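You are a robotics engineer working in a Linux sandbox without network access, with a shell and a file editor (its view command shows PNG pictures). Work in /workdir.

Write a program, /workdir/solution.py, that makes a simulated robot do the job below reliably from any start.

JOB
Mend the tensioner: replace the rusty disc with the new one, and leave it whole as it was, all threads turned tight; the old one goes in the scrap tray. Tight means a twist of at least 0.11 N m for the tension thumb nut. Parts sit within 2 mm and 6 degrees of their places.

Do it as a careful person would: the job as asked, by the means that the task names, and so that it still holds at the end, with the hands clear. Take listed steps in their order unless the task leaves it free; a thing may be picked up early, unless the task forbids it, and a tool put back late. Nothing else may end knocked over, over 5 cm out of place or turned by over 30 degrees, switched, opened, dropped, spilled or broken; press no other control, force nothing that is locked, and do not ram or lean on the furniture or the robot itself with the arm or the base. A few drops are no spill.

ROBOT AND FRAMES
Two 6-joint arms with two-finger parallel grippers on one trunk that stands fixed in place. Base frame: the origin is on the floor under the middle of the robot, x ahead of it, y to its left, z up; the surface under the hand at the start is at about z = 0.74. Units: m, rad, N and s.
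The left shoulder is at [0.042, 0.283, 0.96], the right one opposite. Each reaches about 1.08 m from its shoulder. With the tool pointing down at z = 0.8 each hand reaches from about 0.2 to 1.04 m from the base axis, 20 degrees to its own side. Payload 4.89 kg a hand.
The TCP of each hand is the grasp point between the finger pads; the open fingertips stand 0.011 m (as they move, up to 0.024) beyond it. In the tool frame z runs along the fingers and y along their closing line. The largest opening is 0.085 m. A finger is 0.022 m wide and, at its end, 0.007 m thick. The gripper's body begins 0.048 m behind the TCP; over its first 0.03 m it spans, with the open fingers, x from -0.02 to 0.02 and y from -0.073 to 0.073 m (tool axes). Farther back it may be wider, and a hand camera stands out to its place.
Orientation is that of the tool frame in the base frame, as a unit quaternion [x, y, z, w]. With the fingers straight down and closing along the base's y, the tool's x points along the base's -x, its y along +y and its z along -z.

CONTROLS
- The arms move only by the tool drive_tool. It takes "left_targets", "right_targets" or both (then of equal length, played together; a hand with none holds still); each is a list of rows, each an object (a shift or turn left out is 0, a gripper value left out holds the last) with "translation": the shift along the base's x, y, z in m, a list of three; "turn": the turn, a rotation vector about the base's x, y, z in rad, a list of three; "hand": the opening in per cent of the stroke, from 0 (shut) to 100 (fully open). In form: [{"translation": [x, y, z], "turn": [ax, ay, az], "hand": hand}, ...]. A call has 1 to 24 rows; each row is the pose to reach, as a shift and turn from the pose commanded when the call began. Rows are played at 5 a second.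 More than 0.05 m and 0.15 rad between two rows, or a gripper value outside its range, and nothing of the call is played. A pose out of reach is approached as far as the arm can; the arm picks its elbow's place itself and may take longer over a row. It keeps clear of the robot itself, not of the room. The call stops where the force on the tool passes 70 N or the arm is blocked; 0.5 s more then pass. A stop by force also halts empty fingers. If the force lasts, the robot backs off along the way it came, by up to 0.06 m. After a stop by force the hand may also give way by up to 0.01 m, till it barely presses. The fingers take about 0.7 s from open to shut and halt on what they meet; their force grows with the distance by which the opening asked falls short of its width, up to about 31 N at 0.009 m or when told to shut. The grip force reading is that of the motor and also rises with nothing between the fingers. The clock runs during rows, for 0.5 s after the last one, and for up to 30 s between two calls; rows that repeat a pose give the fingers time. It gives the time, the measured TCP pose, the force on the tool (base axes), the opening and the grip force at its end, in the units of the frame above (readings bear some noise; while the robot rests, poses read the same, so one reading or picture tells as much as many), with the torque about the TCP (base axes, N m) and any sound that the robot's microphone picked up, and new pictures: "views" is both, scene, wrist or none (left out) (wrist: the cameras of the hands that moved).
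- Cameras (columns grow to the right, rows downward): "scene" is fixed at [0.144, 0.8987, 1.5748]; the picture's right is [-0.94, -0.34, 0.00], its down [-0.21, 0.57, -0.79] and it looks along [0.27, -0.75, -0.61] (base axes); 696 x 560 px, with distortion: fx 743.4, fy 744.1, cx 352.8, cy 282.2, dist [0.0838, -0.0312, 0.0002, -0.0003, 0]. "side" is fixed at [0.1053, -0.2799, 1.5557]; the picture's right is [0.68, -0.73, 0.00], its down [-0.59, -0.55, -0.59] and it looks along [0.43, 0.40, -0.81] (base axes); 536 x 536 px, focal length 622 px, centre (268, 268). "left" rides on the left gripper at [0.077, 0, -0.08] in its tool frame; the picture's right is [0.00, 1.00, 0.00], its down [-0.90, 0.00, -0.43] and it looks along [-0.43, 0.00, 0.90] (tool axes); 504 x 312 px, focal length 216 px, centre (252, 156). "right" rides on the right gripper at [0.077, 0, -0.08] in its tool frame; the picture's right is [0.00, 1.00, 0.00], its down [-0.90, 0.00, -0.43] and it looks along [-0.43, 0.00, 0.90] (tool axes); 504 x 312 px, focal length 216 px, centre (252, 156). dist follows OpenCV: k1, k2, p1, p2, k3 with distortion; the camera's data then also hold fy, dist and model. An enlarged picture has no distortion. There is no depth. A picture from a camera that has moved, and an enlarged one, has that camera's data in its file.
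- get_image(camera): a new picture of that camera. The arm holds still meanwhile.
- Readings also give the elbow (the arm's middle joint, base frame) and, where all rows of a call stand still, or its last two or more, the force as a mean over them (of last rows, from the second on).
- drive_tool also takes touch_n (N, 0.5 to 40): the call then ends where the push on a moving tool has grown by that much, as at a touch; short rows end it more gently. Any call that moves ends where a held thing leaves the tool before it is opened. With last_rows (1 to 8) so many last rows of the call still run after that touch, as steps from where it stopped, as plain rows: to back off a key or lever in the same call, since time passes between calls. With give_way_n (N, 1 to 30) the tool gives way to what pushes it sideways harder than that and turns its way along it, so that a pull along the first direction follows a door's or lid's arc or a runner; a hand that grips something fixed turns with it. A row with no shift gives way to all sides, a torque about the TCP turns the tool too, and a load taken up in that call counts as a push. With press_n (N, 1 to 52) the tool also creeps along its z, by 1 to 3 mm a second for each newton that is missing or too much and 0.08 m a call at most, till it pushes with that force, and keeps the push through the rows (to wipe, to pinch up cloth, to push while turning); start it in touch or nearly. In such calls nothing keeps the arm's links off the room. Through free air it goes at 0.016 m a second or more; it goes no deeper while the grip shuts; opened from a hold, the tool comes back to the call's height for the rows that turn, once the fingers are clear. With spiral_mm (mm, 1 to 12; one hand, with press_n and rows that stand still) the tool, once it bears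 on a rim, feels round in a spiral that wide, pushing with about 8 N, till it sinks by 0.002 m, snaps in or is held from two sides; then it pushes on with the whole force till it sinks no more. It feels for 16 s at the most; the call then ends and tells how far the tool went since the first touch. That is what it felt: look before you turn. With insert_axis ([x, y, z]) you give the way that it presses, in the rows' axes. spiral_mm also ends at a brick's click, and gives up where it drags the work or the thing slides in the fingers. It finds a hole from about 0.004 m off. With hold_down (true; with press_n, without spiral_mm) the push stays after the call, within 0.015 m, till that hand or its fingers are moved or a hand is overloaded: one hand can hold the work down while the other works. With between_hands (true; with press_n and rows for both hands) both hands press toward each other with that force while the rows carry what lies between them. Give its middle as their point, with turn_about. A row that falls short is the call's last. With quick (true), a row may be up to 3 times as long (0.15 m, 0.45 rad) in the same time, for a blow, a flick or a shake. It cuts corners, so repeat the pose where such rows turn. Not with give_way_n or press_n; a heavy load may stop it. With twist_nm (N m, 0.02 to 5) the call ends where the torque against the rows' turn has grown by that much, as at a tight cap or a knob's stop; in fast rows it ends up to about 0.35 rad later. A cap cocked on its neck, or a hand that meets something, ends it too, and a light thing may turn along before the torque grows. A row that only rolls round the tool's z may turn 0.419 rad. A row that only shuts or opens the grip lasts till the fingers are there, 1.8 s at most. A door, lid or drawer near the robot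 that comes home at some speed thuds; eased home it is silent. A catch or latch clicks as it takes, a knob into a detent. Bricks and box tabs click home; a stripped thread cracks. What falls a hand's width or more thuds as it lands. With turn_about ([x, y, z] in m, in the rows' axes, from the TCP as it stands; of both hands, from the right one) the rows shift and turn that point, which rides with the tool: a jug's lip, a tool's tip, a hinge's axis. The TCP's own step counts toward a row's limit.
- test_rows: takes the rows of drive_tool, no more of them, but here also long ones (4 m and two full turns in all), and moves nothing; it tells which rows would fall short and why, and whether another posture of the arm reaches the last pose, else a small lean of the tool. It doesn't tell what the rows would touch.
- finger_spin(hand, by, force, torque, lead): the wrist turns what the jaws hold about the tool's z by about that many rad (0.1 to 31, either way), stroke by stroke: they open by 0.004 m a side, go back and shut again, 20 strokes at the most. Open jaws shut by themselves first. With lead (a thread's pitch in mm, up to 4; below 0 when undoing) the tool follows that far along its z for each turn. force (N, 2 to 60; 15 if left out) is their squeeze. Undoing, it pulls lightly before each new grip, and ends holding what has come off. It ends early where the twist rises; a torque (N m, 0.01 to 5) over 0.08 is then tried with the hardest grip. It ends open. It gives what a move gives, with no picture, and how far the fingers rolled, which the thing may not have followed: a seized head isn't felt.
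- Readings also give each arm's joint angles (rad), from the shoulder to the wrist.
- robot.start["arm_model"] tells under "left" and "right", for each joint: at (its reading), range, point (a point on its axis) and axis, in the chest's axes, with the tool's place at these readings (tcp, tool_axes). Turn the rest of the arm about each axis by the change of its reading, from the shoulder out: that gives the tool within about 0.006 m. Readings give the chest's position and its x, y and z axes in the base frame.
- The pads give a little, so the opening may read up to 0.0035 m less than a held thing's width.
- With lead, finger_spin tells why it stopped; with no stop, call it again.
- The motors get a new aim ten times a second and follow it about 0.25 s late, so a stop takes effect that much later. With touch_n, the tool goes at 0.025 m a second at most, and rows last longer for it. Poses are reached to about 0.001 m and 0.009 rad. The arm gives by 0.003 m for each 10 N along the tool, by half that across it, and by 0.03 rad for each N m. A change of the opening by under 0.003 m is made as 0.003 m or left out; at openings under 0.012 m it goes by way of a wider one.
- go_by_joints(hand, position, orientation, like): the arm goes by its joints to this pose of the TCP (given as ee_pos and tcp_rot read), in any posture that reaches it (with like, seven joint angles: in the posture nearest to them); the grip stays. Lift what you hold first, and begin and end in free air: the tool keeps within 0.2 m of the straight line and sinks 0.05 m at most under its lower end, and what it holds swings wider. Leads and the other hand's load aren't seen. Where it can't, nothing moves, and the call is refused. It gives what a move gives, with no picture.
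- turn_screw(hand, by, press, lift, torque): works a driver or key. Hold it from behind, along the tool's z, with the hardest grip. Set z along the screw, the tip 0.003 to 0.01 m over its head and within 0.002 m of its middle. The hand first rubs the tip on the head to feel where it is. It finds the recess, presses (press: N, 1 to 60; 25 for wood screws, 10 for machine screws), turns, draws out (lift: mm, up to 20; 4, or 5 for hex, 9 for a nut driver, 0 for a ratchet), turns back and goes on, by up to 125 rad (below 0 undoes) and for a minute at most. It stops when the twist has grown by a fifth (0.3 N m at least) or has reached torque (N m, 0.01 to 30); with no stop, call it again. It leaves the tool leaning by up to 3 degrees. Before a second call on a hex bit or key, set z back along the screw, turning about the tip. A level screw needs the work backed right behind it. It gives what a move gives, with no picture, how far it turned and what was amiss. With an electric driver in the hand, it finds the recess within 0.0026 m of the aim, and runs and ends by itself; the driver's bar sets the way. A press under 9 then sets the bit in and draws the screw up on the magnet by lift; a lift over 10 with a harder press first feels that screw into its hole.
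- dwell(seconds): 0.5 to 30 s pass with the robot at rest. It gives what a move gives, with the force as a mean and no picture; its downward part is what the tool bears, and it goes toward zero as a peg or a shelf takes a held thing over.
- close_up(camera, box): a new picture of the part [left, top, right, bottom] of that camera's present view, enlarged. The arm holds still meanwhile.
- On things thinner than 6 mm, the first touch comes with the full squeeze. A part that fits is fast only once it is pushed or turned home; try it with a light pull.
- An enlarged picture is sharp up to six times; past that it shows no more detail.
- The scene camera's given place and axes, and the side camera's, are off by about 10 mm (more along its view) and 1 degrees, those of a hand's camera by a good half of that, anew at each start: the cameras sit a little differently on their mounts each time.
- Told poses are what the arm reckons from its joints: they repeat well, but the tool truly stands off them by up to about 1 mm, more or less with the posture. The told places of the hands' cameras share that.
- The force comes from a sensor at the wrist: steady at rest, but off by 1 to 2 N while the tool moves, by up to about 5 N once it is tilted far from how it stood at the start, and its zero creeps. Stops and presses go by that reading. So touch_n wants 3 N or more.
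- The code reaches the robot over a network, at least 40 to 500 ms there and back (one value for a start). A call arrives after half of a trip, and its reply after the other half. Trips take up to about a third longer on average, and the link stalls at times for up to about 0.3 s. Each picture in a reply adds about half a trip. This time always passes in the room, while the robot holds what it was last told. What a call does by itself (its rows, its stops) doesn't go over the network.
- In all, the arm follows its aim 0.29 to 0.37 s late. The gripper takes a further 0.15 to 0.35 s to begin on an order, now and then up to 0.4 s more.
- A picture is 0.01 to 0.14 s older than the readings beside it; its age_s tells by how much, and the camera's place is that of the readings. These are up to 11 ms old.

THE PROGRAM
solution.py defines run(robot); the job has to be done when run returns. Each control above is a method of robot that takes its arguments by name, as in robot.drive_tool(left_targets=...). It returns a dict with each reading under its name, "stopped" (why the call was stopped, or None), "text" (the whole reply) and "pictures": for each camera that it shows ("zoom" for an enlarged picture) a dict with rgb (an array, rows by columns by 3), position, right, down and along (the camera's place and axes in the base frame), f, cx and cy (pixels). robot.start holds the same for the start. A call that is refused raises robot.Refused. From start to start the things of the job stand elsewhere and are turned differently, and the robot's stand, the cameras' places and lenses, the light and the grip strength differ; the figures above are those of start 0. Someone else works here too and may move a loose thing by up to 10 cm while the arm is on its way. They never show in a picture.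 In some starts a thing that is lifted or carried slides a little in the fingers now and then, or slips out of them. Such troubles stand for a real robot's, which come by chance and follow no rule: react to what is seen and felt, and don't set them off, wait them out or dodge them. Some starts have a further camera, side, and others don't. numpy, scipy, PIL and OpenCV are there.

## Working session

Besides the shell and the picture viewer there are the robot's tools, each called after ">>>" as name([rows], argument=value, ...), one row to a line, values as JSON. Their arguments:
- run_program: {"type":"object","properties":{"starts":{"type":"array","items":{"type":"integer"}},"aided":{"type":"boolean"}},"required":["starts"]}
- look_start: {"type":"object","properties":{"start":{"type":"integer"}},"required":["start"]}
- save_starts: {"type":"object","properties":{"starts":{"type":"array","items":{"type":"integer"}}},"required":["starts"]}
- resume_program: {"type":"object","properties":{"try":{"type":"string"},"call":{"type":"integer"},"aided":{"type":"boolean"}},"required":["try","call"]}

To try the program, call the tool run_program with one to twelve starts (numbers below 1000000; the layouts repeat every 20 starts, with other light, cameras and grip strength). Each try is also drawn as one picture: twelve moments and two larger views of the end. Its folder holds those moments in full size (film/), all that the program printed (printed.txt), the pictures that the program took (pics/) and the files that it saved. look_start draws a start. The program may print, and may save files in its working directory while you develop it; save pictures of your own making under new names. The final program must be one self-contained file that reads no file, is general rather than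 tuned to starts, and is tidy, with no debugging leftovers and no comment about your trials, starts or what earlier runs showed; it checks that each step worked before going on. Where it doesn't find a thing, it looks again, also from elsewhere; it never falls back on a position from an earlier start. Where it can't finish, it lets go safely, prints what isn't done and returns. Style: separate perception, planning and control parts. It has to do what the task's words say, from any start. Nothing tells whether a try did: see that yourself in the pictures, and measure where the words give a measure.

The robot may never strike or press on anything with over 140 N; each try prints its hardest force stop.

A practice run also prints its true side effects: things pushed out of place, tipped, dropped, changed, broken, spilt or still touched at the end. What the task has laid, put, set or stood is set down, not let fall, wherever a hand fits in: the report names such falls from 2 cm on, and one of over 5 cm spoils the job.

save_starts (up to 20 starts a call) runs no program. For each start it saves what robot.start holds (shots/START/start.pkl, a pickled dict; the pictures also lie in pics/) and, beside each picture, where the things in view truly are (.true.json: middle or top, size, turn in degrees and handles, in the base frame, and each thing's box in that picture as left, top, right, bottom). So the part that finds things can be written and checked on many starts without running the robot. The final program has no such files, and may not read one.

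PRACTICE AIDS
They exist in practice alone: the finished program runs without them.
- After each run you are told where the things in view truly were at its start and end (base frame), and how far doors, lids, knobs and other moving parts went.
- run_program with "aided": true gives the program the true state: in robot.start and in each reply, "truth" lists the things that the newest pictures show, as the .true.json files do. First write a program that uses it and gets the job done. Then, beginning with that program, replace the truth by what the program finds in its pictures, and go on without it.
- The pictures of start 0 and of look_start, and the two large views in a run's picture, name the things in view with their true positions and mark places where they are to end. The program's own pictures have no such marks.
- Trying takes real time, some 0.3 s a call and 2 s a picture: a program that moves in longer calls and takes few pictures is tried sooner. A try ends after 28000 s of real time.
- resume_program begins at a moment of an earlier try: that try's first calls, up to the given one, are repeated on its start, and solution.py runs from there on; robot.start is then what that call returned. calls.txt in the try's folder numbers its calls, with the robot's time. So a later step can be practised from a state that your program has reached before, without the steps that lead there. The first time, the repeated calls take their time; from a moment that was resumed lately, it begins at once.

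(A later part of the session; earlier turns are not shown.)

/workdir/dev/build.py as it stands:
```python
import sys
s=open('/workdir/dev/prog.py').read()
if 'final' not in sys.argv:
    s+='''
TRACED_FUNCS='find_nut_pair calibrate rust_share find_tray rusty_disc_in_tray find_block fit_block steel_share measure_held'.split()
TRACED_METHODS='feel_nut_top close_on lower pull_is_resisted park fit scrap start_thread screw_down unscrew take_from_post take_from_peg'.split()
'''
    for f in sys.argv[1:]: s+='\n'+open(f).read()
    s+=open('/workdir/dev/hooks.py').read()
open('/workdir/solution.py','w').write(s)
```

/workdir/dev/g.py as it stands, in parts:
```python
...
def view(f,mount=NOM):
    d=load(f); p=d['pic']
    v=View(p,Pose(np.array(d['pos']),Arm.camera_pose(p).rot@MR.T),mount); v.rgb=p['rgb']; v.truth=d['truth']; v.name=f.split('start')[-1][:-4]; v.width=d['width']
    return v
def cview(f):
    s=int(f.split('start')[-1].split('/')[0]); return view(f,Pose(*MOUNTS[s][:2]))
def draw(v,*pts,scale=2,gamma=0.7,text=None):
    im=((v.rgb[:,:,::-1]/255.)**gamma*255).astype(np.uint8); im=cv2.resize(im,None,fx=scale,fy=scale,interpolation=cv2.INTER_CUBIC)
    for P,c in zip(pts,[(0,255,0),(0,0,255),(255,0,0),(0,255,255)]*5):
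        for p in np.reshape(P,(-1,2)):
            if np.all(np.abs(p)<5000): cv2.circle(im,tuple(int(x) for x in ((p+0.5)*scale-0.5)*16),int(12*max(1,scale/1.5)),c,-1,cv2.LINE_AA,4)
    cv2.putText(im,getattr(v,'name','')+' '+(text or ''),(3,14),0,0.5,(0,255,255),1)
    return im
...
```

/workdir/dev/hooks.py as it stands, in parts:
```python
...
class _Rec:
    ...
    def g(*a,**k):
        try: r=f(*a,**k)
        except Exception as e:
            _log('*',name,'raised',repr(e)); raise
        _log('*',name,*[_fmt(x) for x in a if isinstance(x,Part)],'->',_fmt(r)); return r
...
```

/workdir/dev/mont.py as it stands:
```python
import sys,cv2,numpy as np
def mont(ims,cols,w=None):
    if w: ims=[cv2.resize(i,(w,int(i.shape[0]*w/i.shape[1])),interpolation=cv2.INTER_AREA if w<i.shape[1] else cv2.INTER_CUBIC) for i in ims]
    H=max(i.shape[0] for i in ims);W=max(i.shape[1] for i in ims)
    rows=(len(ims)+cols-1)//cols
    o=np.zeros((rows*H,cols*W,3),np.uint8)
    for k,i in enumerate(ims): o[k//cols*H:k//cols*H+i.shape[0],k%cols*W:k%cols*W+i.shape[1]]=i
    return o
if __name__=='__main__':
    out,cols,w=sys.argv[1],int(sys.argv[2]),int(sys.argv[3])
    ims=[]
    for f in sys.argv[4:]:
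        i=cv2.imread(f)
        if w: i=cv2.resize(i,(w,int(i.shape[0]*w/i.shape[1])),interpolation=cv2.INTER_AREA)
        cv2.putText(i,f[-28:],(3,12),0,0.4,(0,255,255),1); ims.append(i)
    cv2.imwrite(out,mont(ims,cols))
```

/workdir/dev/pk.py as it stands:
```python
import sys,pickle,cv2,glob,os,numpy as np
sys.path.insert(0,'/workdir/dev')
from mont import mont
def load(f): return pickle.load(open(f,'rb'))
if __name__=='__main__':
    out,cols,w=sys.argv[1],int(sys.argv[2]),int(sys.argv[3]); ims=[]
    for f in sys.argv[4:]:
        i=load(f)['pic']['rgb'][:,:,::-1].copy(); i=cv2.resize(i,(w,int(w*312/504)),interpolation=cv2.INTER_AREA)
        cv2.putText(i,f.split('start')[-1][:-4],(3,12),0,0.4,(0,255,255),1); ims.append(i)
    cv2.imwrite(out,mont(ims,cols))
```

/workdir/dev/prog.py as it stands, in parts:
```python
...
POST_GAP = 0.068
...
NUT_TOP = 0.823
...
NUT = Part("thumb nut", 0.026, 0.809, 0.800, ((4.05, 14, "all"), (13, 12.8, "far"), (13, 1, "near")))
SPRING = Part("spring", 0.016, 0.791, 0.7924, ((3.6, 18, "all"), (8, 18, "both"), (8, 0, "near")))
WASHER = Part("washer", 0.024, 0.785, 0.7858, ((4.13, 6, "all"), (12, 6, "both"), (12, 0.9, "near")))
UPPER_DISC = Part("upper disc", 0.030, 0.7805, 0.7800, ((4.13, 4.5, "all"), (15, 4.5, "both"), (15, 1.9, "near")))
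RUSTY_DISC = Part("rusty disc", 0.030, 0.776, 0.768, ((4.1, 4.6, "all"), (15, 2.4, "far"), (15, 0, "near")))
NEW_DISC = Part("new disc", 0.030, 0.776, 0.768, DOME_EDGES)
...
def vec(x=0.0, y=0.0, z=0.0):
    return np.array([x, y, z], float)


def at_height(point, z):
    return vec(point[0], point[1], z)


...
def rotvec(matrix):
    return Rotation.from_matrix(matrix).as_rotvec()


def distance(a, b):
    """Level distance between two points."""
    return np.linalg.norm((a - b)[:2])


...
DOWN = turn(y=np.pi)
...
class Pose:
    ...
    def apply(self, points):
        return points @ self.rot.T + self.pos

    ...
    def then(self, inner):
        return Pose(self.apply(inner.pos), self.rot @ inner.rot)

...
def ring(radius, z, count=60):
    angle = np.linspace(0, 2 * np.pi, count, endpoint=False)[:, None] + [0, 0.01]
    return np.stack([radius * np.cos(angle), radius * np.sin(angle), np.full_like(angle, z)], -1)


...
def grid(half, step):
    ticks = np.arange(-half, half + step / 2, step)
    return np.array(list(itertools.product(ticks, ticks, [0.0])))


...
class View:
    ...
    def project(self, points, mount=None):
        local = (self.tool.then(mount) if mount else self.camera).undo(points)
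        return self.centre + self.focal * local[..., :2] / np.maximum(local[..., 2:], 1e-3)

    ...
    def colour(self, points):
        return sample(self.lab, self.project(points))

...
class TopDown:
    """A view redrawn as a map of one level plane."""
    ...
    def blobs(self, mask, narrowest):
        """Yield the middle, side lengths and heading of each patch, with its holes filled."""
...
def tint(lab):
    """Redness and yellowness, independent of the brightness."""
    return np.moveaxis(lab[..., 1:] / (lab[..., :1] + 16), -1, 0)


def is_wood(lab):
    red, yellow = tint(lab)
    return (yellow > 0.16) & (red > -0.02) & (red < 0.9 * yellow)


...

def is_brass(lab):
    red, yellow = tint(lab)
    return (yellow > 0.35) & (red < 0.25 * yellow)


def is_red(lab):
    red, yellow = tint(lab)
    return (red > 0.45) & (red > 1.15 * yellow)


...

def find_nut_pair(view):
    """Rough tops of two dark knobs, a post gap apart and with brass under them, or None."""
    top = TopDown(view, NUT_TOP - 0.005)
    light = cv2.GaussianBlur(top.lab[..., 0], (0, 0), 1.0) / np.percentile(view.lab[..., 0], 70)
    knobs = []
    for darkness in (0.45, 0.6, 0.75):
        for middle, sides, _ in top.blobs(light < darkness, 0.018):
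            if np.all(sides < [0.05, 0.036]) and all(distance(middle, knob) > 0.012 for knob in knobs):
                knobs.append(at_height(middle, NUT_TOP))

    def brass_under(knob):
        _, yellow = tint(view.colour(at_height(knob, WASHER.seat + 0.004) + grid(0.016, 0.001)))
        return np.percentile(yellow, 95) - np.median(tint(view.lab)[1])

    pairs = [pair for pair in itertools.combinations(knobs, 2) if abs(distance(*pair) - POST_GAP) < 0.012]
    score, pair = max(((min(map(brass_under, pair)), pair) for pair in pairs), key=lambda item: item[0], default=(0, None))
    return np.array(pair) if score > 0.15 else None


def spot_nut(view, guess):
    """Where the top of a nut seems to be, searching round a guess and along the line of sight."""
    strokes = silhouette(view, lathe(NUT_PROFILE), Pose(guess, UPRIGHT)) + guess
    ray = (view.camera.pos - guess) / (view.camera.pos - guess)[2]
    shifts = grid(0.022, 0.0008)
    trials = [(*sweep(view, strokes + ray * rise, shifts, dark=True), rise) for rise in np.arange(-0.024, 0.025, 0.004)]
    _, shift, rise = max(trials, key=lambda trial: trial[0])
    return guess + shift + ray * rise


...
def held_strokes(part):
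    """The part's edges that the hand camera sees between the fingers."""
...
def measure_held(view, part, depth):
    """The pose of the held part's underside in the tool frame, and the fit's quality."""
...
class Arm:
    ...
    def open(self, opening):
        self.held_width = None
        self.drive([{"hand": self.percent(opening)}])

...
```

View /workdir/dev/m1.png

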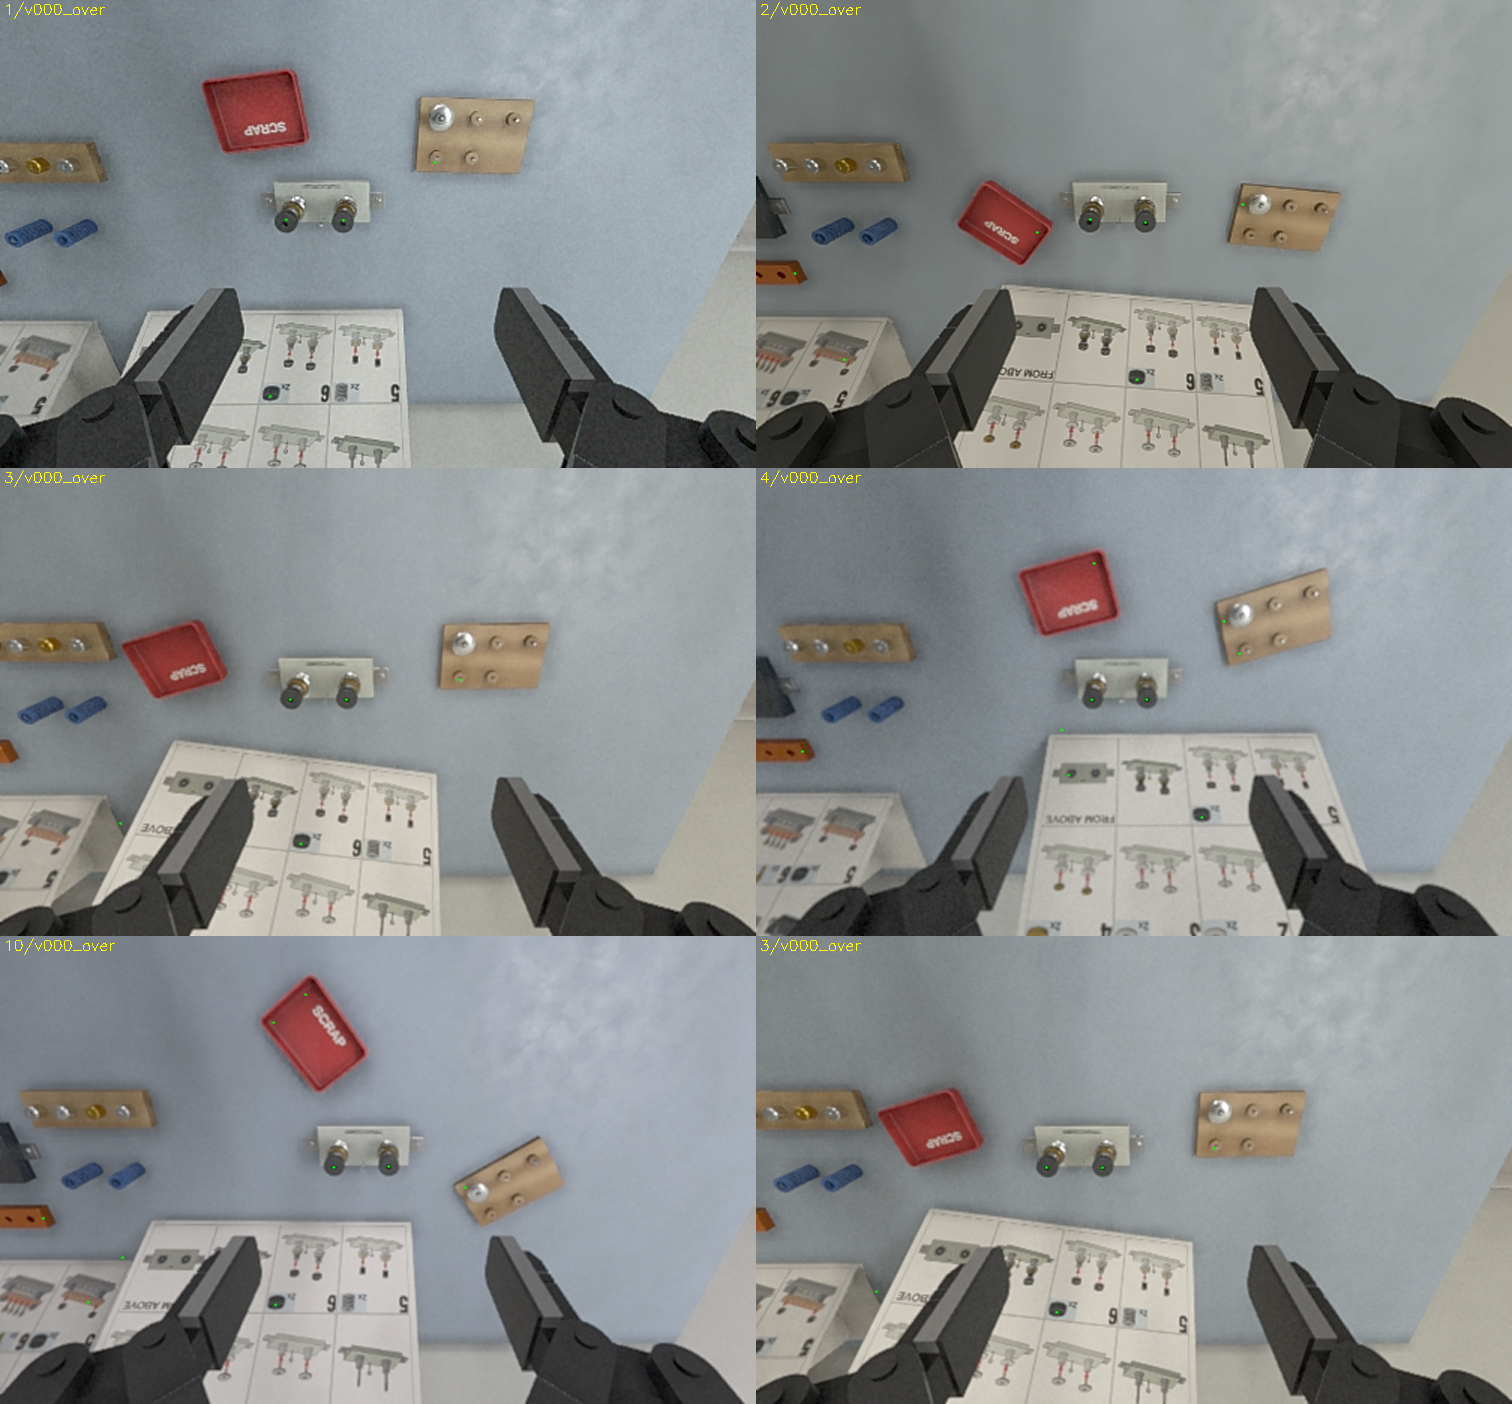

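```bash
cd /workdir && python3 - <<'E'
s=open('dev/prog.py').read()
old=s[s.index('def find_nut_pair'):s.index('def spot_nut')]
new='''def find_nut_pair(view):
    """Rough tops of two dark knobs, a post gap apart and with brass under them, or None."""
    top = TopDown(view, NUT_TOP - 0.005)
    light = cv2.GaussianBlur(top.lab[..., 0], (0, 0), 1.0) / np.percentile(view.lab[..., 0], 70)
    plain = ~is_red(top.lab) & ~is_wood(top.lab)

    def has_brass_under(knob):
        _, yellow = tint(view.colour(at_height(knob, WASHER.seat + 0.004) + grid(0.016, 0.001)))
        return np.percentile(yellow, 95) > np.median(tint(view.lab)[1]) + 0.2

    knobs = []
    for darkness in (0.45, 0.6, 0.75):
        for middle, sides, _ in top.blobs(plain & (light < darkness), 0.018):
            if np.all(sides < [0.05, 0.036]) and all(distance(middle, knob) > 0.012 for knob in knobs) and has_brass_under(middle):
                knobs.append(at_height(middle, NUT_TOP))
        for pair in itertools.combinations(knobs, 2):
            if abs(distance(*pair) - POST_GAP) < 0.012:
                return np.array(pair)
    return None


'''
s=s.replace(old,new)
old=s[s.index('def is_brass'):s.index('def is_red')]
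s=s.replace(old,'')
open('dev/prog.py','w').write(s)
E
cat > /tmp/t1.py <<'E'
import sys; sys.path.insert(0,'/workdir/dev')
from g import *
for f in sorted(glob.glob('runs/0*/v000_over.pkl')):
    v=view(f)
    print(f, find_nut_pair(v)[:,:2].ravel())
parts=dict(nut=NUT,spring=SPRING,washer=WASHER,upper=UPPER_DISC,rusty=RUSTY_DISC,new=NEW_DISC)
import time
for f in sorted(glob.glob('runs/007_start*/v*.pkl')):
    tag=f.split('/')[-1][5:-4]
    if tag in parts:
        v=cview(f); t=time.time(); g,q=measure_held(v,parts[tag],0.021)
        print(f[9:],(g.pos*1000).round(1),np.degrees(rotvec(g.rot@DOWN.T)).round(1),round(q,2),round(time.time()-t,2))
E
python3 /tmp/t1.py
```

```text
runs/007_start1/v000_over.pkl [ 0.557  0.008  0.557 -0.06 ]
runs/007_start2/v000_over.pkl [ 0.557  0.063  0.558 -0.005]
runs/008_start3/v000_over.pkl [ 0.57   0.012  0.57  -0.056]
runs/009_start4/v000_over.pkl [ 0.569  0.065  0.569 -0.002]
runs/010_start10/v000_over.pkl [ 0.568  0.063  0.569 -0.004]
runs/010_start3/v000_over.pkl [ 0.57   0.012  0.57  -0.056]
runs/010_start4/v000_over.pkl [ 0.569  0.066  0.569 -0.001]
runs/010_start5/v000_over.pkl [ 0.561  0.064  0.563 -0.006]
runs/010_start6/v000_over.pkl [ 0.568  0.06   0.567 -0.008]
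runs/010_start7/v000_over.pkl [ 0.563  0.015  0.562 -0.053]
runs/010_start8/v000_over.pkl [ 0.565  0.064  0.565 -0.001]
runs/010_start9/v000_over.pkl [ 0.562  0.062  0.562 -0.007]
start1/v010_nut.pkl [13.3  0.  29.4] [0.  4.2 0. ] 0.29 0.15
start1/v011_nut.pkl [-0.4 -0.  21.4] [ 0.  -0.1  0. ] 0.79 0.13
start1/v013_nut.pkl [-0.4 -0.  21.4] [ 0. -0.  0.] 0.89 0.14
start1/v016_spring.pkl [ 0.1  0.  25.5] [0.  0.5 0. ] 0.9 0.18
start1/v018_spring.pkl [-4.8 -0.  29.6] [ 0.  -4.2  0. ] 0.84 0.17
start1/v021_washer.pkl [-0.7  0.  24.6] [0.  0.1 0. ] 0.95 0.17
start1/v023_washer.pkl [-0.6  0.  24.5] [ 0.  -0.1  0. ] 0.96 0.16
start1/v026_upper.pkl [-0.2 -0.  23. ] [ 0. -0.  0.] 0.86 0.18
start1/v028_upper.pkl [-0.1 -0.  23. ] [ 0. -0.  0.] 0.91 0.19
start1/v031_rusty.pkl [-0.5  0.  18. ] [0. 0. 0.] 0.74 0.15
start1/v034_rusty.pkl [-0.4  0.  17.9] [0. 0. 0.] 0.74 0.15
start1/v040_new.pkl [-0.4  0.  18.8] [0.  0.9 0. ] 0.91 0.19
start1/v041_new.pkl [-0.6  0.  18.9] [0.  0.7 0. ] 0.78 0.18
start1/v046_upper.pkl [-1.6  0.  22.8] [ 0.  -0.2  0. ] 0.89 0.19
start1/v047_upper.pkl [-1.5  0.  22.8] [ 0.  -0.1  0. ] 0.83 0.19
start2/v010_nut.pkl [12.4  0.1 28.4] [ 0.  23.6  0. ] 0.23 0.16
start2/v011_nut.pkl [-0.2  0.3 20.6] [ 0.  -0.1  0. ] 0.8 0.14
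start2/v013_nut.pkl [-0.1  0.3 20.5] [0.  0.2 0. ] 0.87 0.14
start2/v016_spring.pkl [ 0.5  0.2 25.4] [0.  0.2 0. ] 0.89 0.19
start2/v018_spring.pkl [ 0.5  0.2 24.9] [0.  0.1 0. ] 0.85 0.18
start2/v021_washer.pkl [-0.   0.2 24.8] [0.  0.3 0. ] 0.95 0.18
start2/v023_washer.pkl [ 0.1  0.2 24.5] [0.  0.3 0. ] 0.93 0.19
start2/v026_upper.pkl [ 0.8  0.2 23.2] [0.  0.2 0. ] 0.81 0.21
start2/v028_upper.pkl [ 0.8  0.2 22.5] [0.  0.2 0. ] 0.89 0.18
start2/v031_rusty.pkl [ 0.3  0.2 18.3] [0.  0.2 0. ] 0.73 0.16
start2/v034_rusty.pkl [ 0.4  0.2 18.2] [0.  0.4 0. ] 0.72 0.16
start2/v040_new.pkl [ 0.5  0.2 18.3] [0.  0.8 0. ] 0.92 0.2
start2/v041_new.pkl [ 0.1  0.2 18.8] [0.  0.2 0. ] 0.8 0.21
start2/v046_upper.pkl [-0.9  0.2 23.1] [ 0.  -0.2  0. ] 0.85 0.22
start2/v047_upper.pkl [-0.8  0.2 22.9] [ 0.  -0.1  0. ] 0.84 0.18
```

```bash
cd /workdir && cat > /tmp/t2.py <<'E'
import sys; sys.path.insert(0,'/workdir/dev')
from g import *
ims=[]
for f in ['runs/007_start1/v016_spring.pkl','runs/007_start1/v018_spring.pkl','runs/007_start1/v010_nut.pkl','runs/007_start2/v018_spring.pkl']:
    part=SPRING if 'spring' in f else NUT
    v=cview(f); g,q=measure_held(v,part,0.025 if part is SPRING else 0.021)
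    print(g.pos*1000,q)
    ims.append(draw(v,v.project(v.tool.then(g).apply(held_strokes(part)))[:,0],scale=1.5))
cv2.imwrite('dev/m1.png',mont(ims,2))
E
python3 /tmp/t2.py
```

```text
[ 0.092  0.006 25.486] 0.9031227854820973
[-4.765 -0.026 29.605] 0.8366145685180512
[13.326  0.034 29.358] 0.2873596441662263
[ 0.484  0.22  24.857] 0.8475916525267713
```

View /workdir/dev/m1.png

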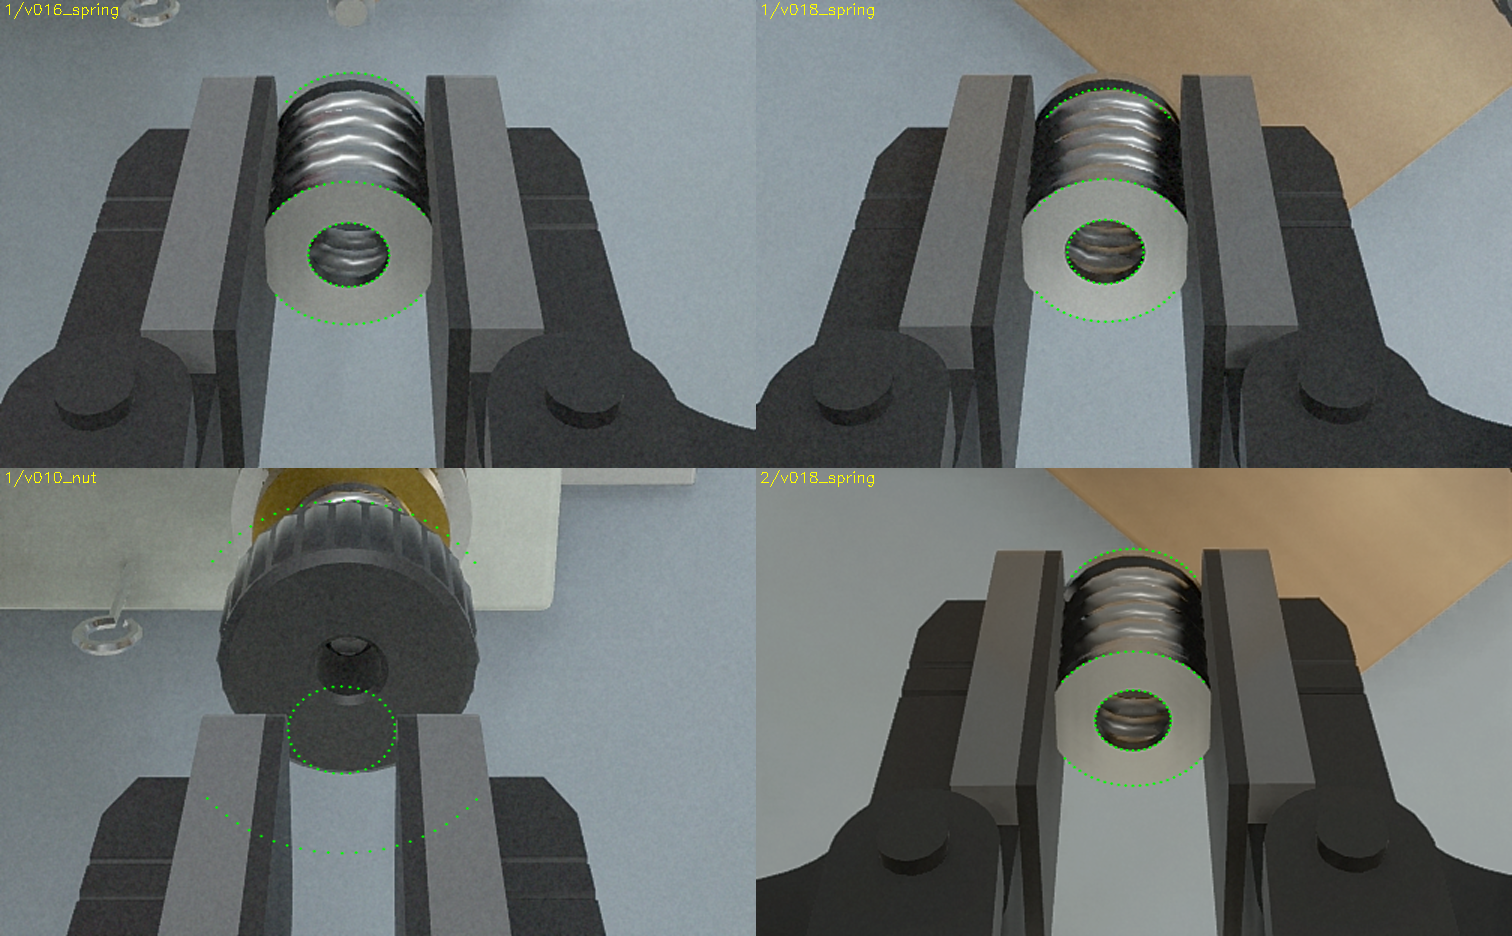

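```bash
cd /workdir && cat > /tmp/t2.py <<'E'
import sys; sys.path.insert(0,'/workdir/dev')
from g import *
ims=[]
for f in ['runs/007_start1/v016_spring.pkl','runs/007_start1/v018_spring.pkl','runs/007_start2/v016_spring.pkl','runs/007_start2/v018_spring.pkl']:
    v=cview(f)
    g=Pose(vec(0.0001,0,0.0255),DOWN) if 'start1' in f else Pose(vec(0.0005,0.0002,0.0252),DOWN)
    pts=[v.project(v.tool.then(g).apply(ring(0.008,z/1000,72)[:,0][[30,33,36,39,42]])) for z in (0,1,2,3)]
    im=draw(v,*pts,scale=6)
    ims.append(im[200:620,1000:1800])
cv2.imwrite('dev/m1.png',mont(ims,2))
E
python3 /tmp/t2.py; ls runs/010_start6
```

```text
calls.txt
film
film.png
pics
printed.txt
solution.py
v000_over.pkl
v001_overz.pkl
v002_cal.pkl
v003_cal.pkl
v004_cal.pkl
v005_cal.pkl
v006_cal.pkl
v007_rust.pkl
v008_block.pkl
v009_hover.pkl
v010_new.pkl
v011_new.pkl
v012_new.pkl
v013_block.pkl
v014_hover.pkl
v015_new.pkl
v016_new.pkl
v017_new.pkl
v018_block.pkl
v019_hover.pkl
v020_new.pkl
v021_new.pkl
v022_new.pkl
```

View /workdir/dev/m1.png

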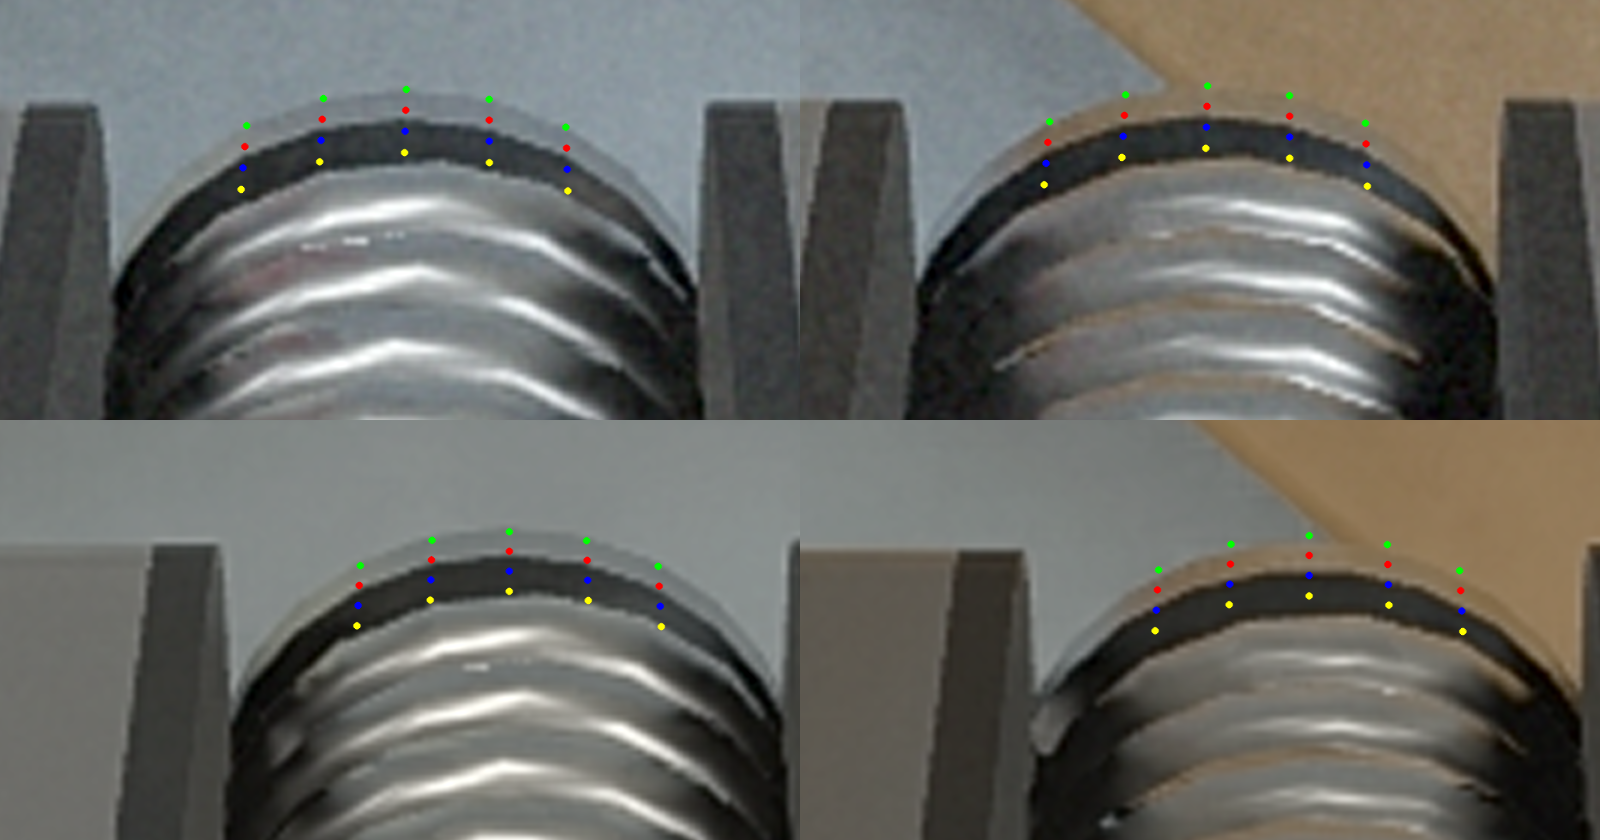

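```bash
cd /workdir && python3 - <<'E'
s=open('dev/prog.py').read()
s=s.replace('(8, 18, "both"), (8, 0, "near")))','(8, 18, "both"), (8, 1.4, "near"), (8, 0.1, "near")))')
open('dev/prog.py','w').write(s)
E
cat > /tmp/t1.py <<'E'
import sys; sys.path.insert(0,'/workdir/dev')
from g import *
parts=dict(nut=NUT,spring=SPRING,washer=WASHER,upper=UPPER_DISC,rusty=RUSTY_DISC,new=NEW_DISC)
D=dict(nut=.021,spring=.025,washer=.0245,upper=.023,rusty=.018,new=.0185)
import time
for f in sorted(glob.glob('runs/007_start*/v*.pkl')+glob.glob('runs/010_start[3-7]/v*.pkl')):
    tag=f.split('/')[-1][5:-4]
    if tag in parts:
        v=cview(f); out=[]
        for dz in (-0.004,-0.001,0,0.0013,0.003):
            g,q=measure_held(v,parts[tag],D[tag]+dz)
            out.append([g.pos[0]*1000,g.pos[2]*1000,np.degrees(rotvec(g.rot@DOWN.T))[1],q])
        out=np.array(out)
        print(f[9:],np.median(out,0).round(2),np.ptp(out,axis=0).round(2))
E
python3 /tmp/t1.py
```

```text
start1/v010_nut.pkl [13.49 29.36  4.19  0.34] [ 0.85  6.03 17.07  0.07]
start1/v011_nut.pkl [-0.43 21.41 -0.14  0.79] [0.   0.   0.01 0.  ]
start1/v013_nut.pkl [-0.41 21.36 -0.06  0.89] [0.01 0.01 0.04 0.01]
start1/v016_spring.pkl [ 0.12 25.47  0.52  0.92] [0.01 0.01 0.   0.  ]
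start1/v018_spring.pkl [ 0.04 25.53  0.43  0.9 ] [0.01 0.01 0.   0.  ]
start1/v021_washer.pkl [-0.68 24.64  0.1   0.95] [0.02 0.02 0.03 0.  ]
start1/v023_washer.pkl [-0.57 24.47 -0.13  0.96] [0.01 0.01 0.01 0.  ]
start1/v026_upper.pkl [-0.16 23.04 -0.02  0.86] [0.03 0.04 0.05 0.  ]
start1/v028_upper.pkl [-0.14 23.   -0.04  0.91] [0.03 0.03 0.04 0.  ]
start1/v031_rusty.pkl [-0.52 17.99 -0.01  0.74] [0.03 0.03 0.04 0.  ]
start1/v034_rusty.pkl [-0.4  17.84  0.05  0.74] [0.04 0.06 0.06 0.01]
start1/v040_new.pkl [-0.42 18.78  0.91  0.91] [0.01 0.02 0.02 0.  ]
start1/v041_new.pkl [-0.58 18.97  0.66  0.77] [0.02 0.03 0.03 0.01]
start1/v046_upper.pkl [-1.57 22.83 -0.16  0.89] [0.02 0.02 0.02 0.  ]
start1/v047_upper.pkl [-1.53 22.8  -0.08  0.83] [0.01 0.02 0.02 0.  ]
start2/v010_nut.pkl [13.21 28.44 17.06  0.25] [ 0.86  6.46 16.62  0.03]
start2/v011_nut.pkl [-0.19 20.57 -0.07  0.8 ] [0.01 0.01 0.02 0.  ]
start2/v013_nut.pkl [-0.13 20.49  0.17  0.87] [0.02 0.02 0.07 0.  ]
start2/v016_spring.pkl [ 0.52 25.35  0.25  0.9 ] [0.   0.01 0.   0.  ]
start2/v018_spring.pkl [ 0.51 24.84  0.17  0.87] [0.01 0.01 0.   0.  ]
start2/v021_washer.pkl [-0.05 24.76  0.32  0.95] [0.02 0.02 0.03 0.  ]
start2/v023_washer.pkl [ 0.12 24.52  0.31  0.93] [0.02 0.02 0.02 0.  ]
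start2/v026_upper.pkl [ 0.77 23.19  0.2   0.81] [0.03 0.04 0.04 0.  ]
start2/v028_upper.pkl [ 0.77 22.5   0.23  0.89] [0.02 0.03 0.03 0.  ]
start2/v031_rusty.pkl [ 0.32 18.31  0.22  0.73] [0.02 0.03 0.04 0.  ]
start2/v034_rusty.pkl [ 0.42 18.18  0.36  0.72] [0.04 0.05 0.06 0.  ]
start2/v040_new.pkl [ 0.45 18.32  0.79  0.92] [0.02 0.02 0.03 0.  ]
start2/v041_new.pkl [ 0.04 18.83  0.09  0.8 ] [0.05 0.07 0.1  0.01]
start2/v046_upper.pkl [-0.87 23.09 -0.22  0.85] [0.07 0.09 0.07 0.  ]
start2/v047_upper.pkl [-0.74 22.89 -0.1   0.84] [0.03 0.04 0.03 0.  ]
start3/v010_new.pkl [ 0.73 18.34 -0.19  0.78] [0.02 0.03 0.03 0.  ]
start3/v011_new.pkl [ 0.92 18.08  0.3   0.88] [0.03 0.04 0.04 0.  ]
start3/v012_new.pkl [ 1.   17.98  0.2   0.9 ] [0.02 0.03 0.03 0.  ]
start3/v015_new.pkl [-1.33 18.18 -0.04  0.8 ] [0.01 0.01 0.01 0.01]
start3/v016_new.pkl [-1.24 18.03  0.21  0.84] [0.03 0.04 0.04 0.01]
start3/v017_new.pkl [-1.14 17.92  0.01  0.87] [0.03 0.03 0.03 0.01]
start3/v020_new.pkl [ 0.42 17.68  0.39  0.87] [0.02 0.02 0.02 0.  ]
start3/v021_new.pkl [ 0.21 17.91  0.35  0.84] [0.02 0.03 0.02 0.  ]
start3/v022_new.pkl [ 0.37 17.73  0.32  0.87] [0.03 0.03 0.03 0.  ]
start4/v010_new.pkl [ 0.3  18.86 -0.    0.72] [0.08 0.1  0.09 0.01]
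start4/v011_new.pkl [ 0.71 18.37  0.81  0.78] [0.08 0.09 0.08 0.01]
start4/v012_new.pkl [ 0.5  18.6  -0.01  0.81] [0.16 0.2  0.2  0.01]
start4/v015_new.pkl [-0.3  18.68 -0.36  0.72] [0.05 0.06 0.04 0.01]
start4/v016_new.pkl [-0.05 18.36  0.27  0.74] [0.13 0.15 0.13 0.  ]
start4/v017_new.pkl [-0.08 18.39 -0.14  0.86] [0.03 0.04 0.03 0.01]
start4/v020_new.pkl [-0.21 17.92  0.27  0.83] [0.04 0.05 0.04 0.  ]
start4/v021_new.pkl [-0.18 17.92  1.03  0.81] [0.16 0.17 0.16 0.  ]
start4/v022_new.pkl [-0.25 17.92  0.08  0.82] [0.06 0.08 0.07 0.01]
start5/v010_new.pkl [-0.06 18.29  0.69  0.88] [0.04 0.04 0.05 0.  ]
start5/v011_new.pkl [-0.22 18.46  0.11  0.83] [0.03 0.03 0.05 0.01]
start5/v012_new.pkl [-0.4  18.74  0.26  0.85] [0.04 0.05 0.04 0.  ]
start5/v015_new.pkl [-0.41 18.61  0.26  0.77] [0.04 0.04 0.05 0.  ]
start5/v016_new.pkl [-0.35 18.52  0.09  0.82] [0.05 0.05 0.07 0.01]
start5/v017_new.pkl [-0.38 18.55  0.09  0.85] [0.04 0.04 0.05 0.  ]
start5/v020_new.pkl [ 0.01 18.74  0.79  0.88] [0.03 0.04 0.04 0.  ]
start5/v021_new.pkl [-0.09 18.86  0.2   0.81] [0.04 0.05 0.05 0.  ]
start5/v022_new.pkl [-0.15 18.98  0.49  0.83] [0.01 0.01 0.01 0.01]
start6/v010_new.pkl [-0.51 17.92  0.55  0.89] [0.02 0.02 0.02 0.  ]
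start6/v011_new.pkl [-0.69 18.12  0.27  0.86] [0.03 0.03 0.03 0.01]
start6/v012_new.pkl [-0.84 18.33  0.15  0.83] [0.04 0.04 0.04 0.01]
start6/v015_new.pkl [-0.27 18.43  0.12  0.8 ] [0.2  0.04 1.05 0.02]
start6/v016_new.pkl [-1.52 15.95  0.67  0.85] [0.08 0.09 0.09 0.  ]
start6/v017_new.pkl [-1.52 14.15  0.64  0.81] [0.27 0.1  1.12 0.03]
start6/v020_new.pkl [ 1.76 18.09  0.73  0.85] [0.04 0.04 0.06 0.  ]
start6/v021_new.pkl [ 1.59 18.24  0.22  0.85] [0.04 0.05 0.05 0.  ]
start6/v022_new.pkl [ 1.48 18.46  0.42  0.82] [0.03 0.03 0.06 0.01]
start7/v010_new.pkl [ 0.65 18.05  0.73  0.88] [0.03 0.04 0.05 0.  ]
start7/v011_new.pkl [ 0.45 18.26  0.32  0.81] [0.03 0.03 0.03 0.  ]
start7/v012_new.pkl [ 0.3  18.47  0.36  0.84] [0.02 0.03 0.03 0.01]
start7/v015_new.pkl [ 0.14 17.88  0.44  0.77] [0.03 0.03 0.04 0.01]
start7/v016_new.pkl [ 0.07 17.9  -0.02  0.79] [0.02 0.03 0.02 0.  ]
start7/v017_new.pkl [ 0.02 17.93 -0.15  0.85] [0.01 0.01 0.02 0.01]
start7/v020_new.pkl [ 1.6  18.14  0.73  0.86] [0.03 0.04 0.04 0.01]
start7/v021_new.pkl [ 1.6  18.09  0.35  0.85] [0.06 0.07 0.06 0.  ]
start7/v022_new.pkl [ 1.36 18.43  0.31  0.86] [0.04 0.05 0.03 0.  ]
```

```bash
cd /workdir && python3 dev/build.py && python3 -c "import ast;ast.parse(open('solution.py').read())"
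```

```text
(no output)
```

>>> run_program(starts=[20,31])

```text
start 20: the program ran to its end; ended at 455 s after 249 calls; force stops 0; side effects: none; picture: runs/011_start20/film.png
truly, at the start (base frame, m): disc middle [0.458, 0.129, 0.764], turned -110.0 degrees; disc middle [0.565, 0.014, 0.783], turned -90.0 degrees; release washer middle [0.565, 0.014, 0.788], turned -90.0 degrees; tension spring middle [0.565, 0.014, 0.8], turned -90.0 degrees; disc middle [0.565, -0.054, 0.778], turned -90.0 degrees; disc middle [0.565, -0.054, 0.783], turned -90.0 degrees; release washer middle [0.565, -0.054, 0.788], turned -90.0 degrees; tension spring middle [0.565, -0.054, 0.8], turned -90.0 degrees; tension thumb nut middle [0.565, 0.014, 0.816], turned -90.0 degrees; tension thumb nut middle [0.565, -0.054, 0.816], turned -90.0 degrees; rusty disc middle [0.565, 0.014, 0.778], turned -90.0 degrees; scrap tray top [0.442, -0.093, 0.744], turned 179.0 degrees; die spring middle [0.605, -0.365, 0.762], turned -90.0 degrees; eyelet anvil middle [0.51, -0.335, 0.76], turned -90.0 degrees; hook anvil middle [0.51, -0.375, 0.76], turned -90.0 degrees; peg block middle [0.496, 0.164, 0.755], turned -110.0 degrees
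truly, at the end (base frame, m): disc middle [0.565, 0.014, 0.778], turned -146.0 degrees; disc middle [0.565, 0.014, 0.783], turned -74.0 degrees; release washer middle [0.564, 0.014, 0.788], turned -92.0 degrees; tension spring middle [0.564, 0.014, 0.8], turned -91.0 degrees; disc middle [0.565, -0.054, 0.778], turned -90.0 degrees; disc middle [0.565, -0.054, 0.783], turned -90.0 degrees; release washer middle [0.565, -0.054, 0.788], turned -90.0 degrees; tension spring middle [0.565, -0.054, 0.8], turned -90.0 degrees; tension thumb nut middle [0.565, 0.014, 0.816], turned 0.0 degrees; tension thumb nut middle [0.565, -0.054, 0.816], turned -90.0 degrees; rusty disc middle [0.443, -0.093, 0.746], turned -90.0 degrees; scrap tray top [0.442, -0.093, 0.744], turned 179.0 degrees; peg block middle [0.496, 0.163, 0.755], turned -110.0 degrees; eyelet anvil middle [0.51, -0.455, 0.76], turned -90.0 degrees; scrap tray middle [0.442, -0.093, 0.751], turned 179.0 degrees; eyelet anvil middle [0.51, -0.415, 0.76], turned -90.0 degrees
The tensioner is mended and the rusty disc lies in the scrap tray.
calls 249 sim 455.2 real 640

start 31: the program ran to its end; ended at 444 s after 248 calls; force stops 0; side effects: none; picture: runs/011_start31/film.png
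truly, at the start (base frame, m): disc middle [0.496, 0.188, 0.764], turned -106.0 degrees; disc middle [0.565, 0.064, 0.783], turned -90.0 degrees; release washer middle [0.565, 0.064, 0.788], turned -90.0 degrees; tension spring middle [0.565, 0.064, 0.8], turned -90.0 degrees; disc middle [0.565, -0.004, 0.778], turned -90.0 degrees; disc middle [0.565, -0.004, 0.783], turned -90.0 degrees; release washer middle [0.565, -0.004, 0.788], turned -90.0 degrees; tension spring middle [0.565, -0.004, 0.8], turned -90.0 degrees; tension thumb nut middle [0.565, 0.064, 0.816], turned -90.0 degrees; tension thumb nut middle [0.565, -0.004, 0.816], turned -90.0 degrees; rusty disc middle [0.565, 0.064, 0.778], turned -90.0 degrees; scrap tray top [0.532, -0.155, 0.744], turned 132.0 degrees; die spring middle [0.605, -0.315, 0.762], turned -90.0 degrees; peg block middle [0.532, 0.225, 0.755], turned -106.0 degrees; eyelet anvil middle [0.51, -0.285, 0.76], turned -90.0 degrees; scrap tray middle [0.532, -0.155, 0.751], turned 132.0 degrees
truly, at the end (base frame, m): disc middle [0.566, 0.064, 0.778], turned -135.0 degrees; disc middle [0.565, 0.064, 0.783], turned -90.0 degrees; release washer middle [0.565, 0.064, 0.788], turned -90.0 degrees; tension spring middle [0.565, 0.064, 0.8], turned -90.0 degrees; disc middle [0.565, -0.004, 0.778], turned -90.0 degrees; disc middle [0.565, -0.004, 0.783], turned -90.0 degrees; release washer middle [0.565, -0.004, 0.788], turned -90.0 degrees; tension spring middle [0.565, -0.004, 0.8], turned -90.0 degrees; tension thumb nut middle [0.565, 0.064, 0.816], turned 4.0 degrees; tension thumb nut middle [0.565, -0.004, 0.816], turned -90.0 degrees; rusty disc middle [0.532, -0.156, 0.746], turned -91.0 degrees; scrap tray top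 [0.532, -0.155, 0.744], turned 132.0 degrees; eyelet anvil middle [0.51, -0.405, 0.76], turned -90.0 degrees; peg block middle [0.532, 0.225, 0.755], turned -106.0 degrees; eyelet anvil middle [0.51, -0.365, 0.76], turned -90.0 degrees; scrap tray middle [0.532, -0.155, 0.751], turned 132.0 degrees
The tensioner is mended and the rusty disc lies in the scrap tray.
calls 248 sim 444.2 real 622
```

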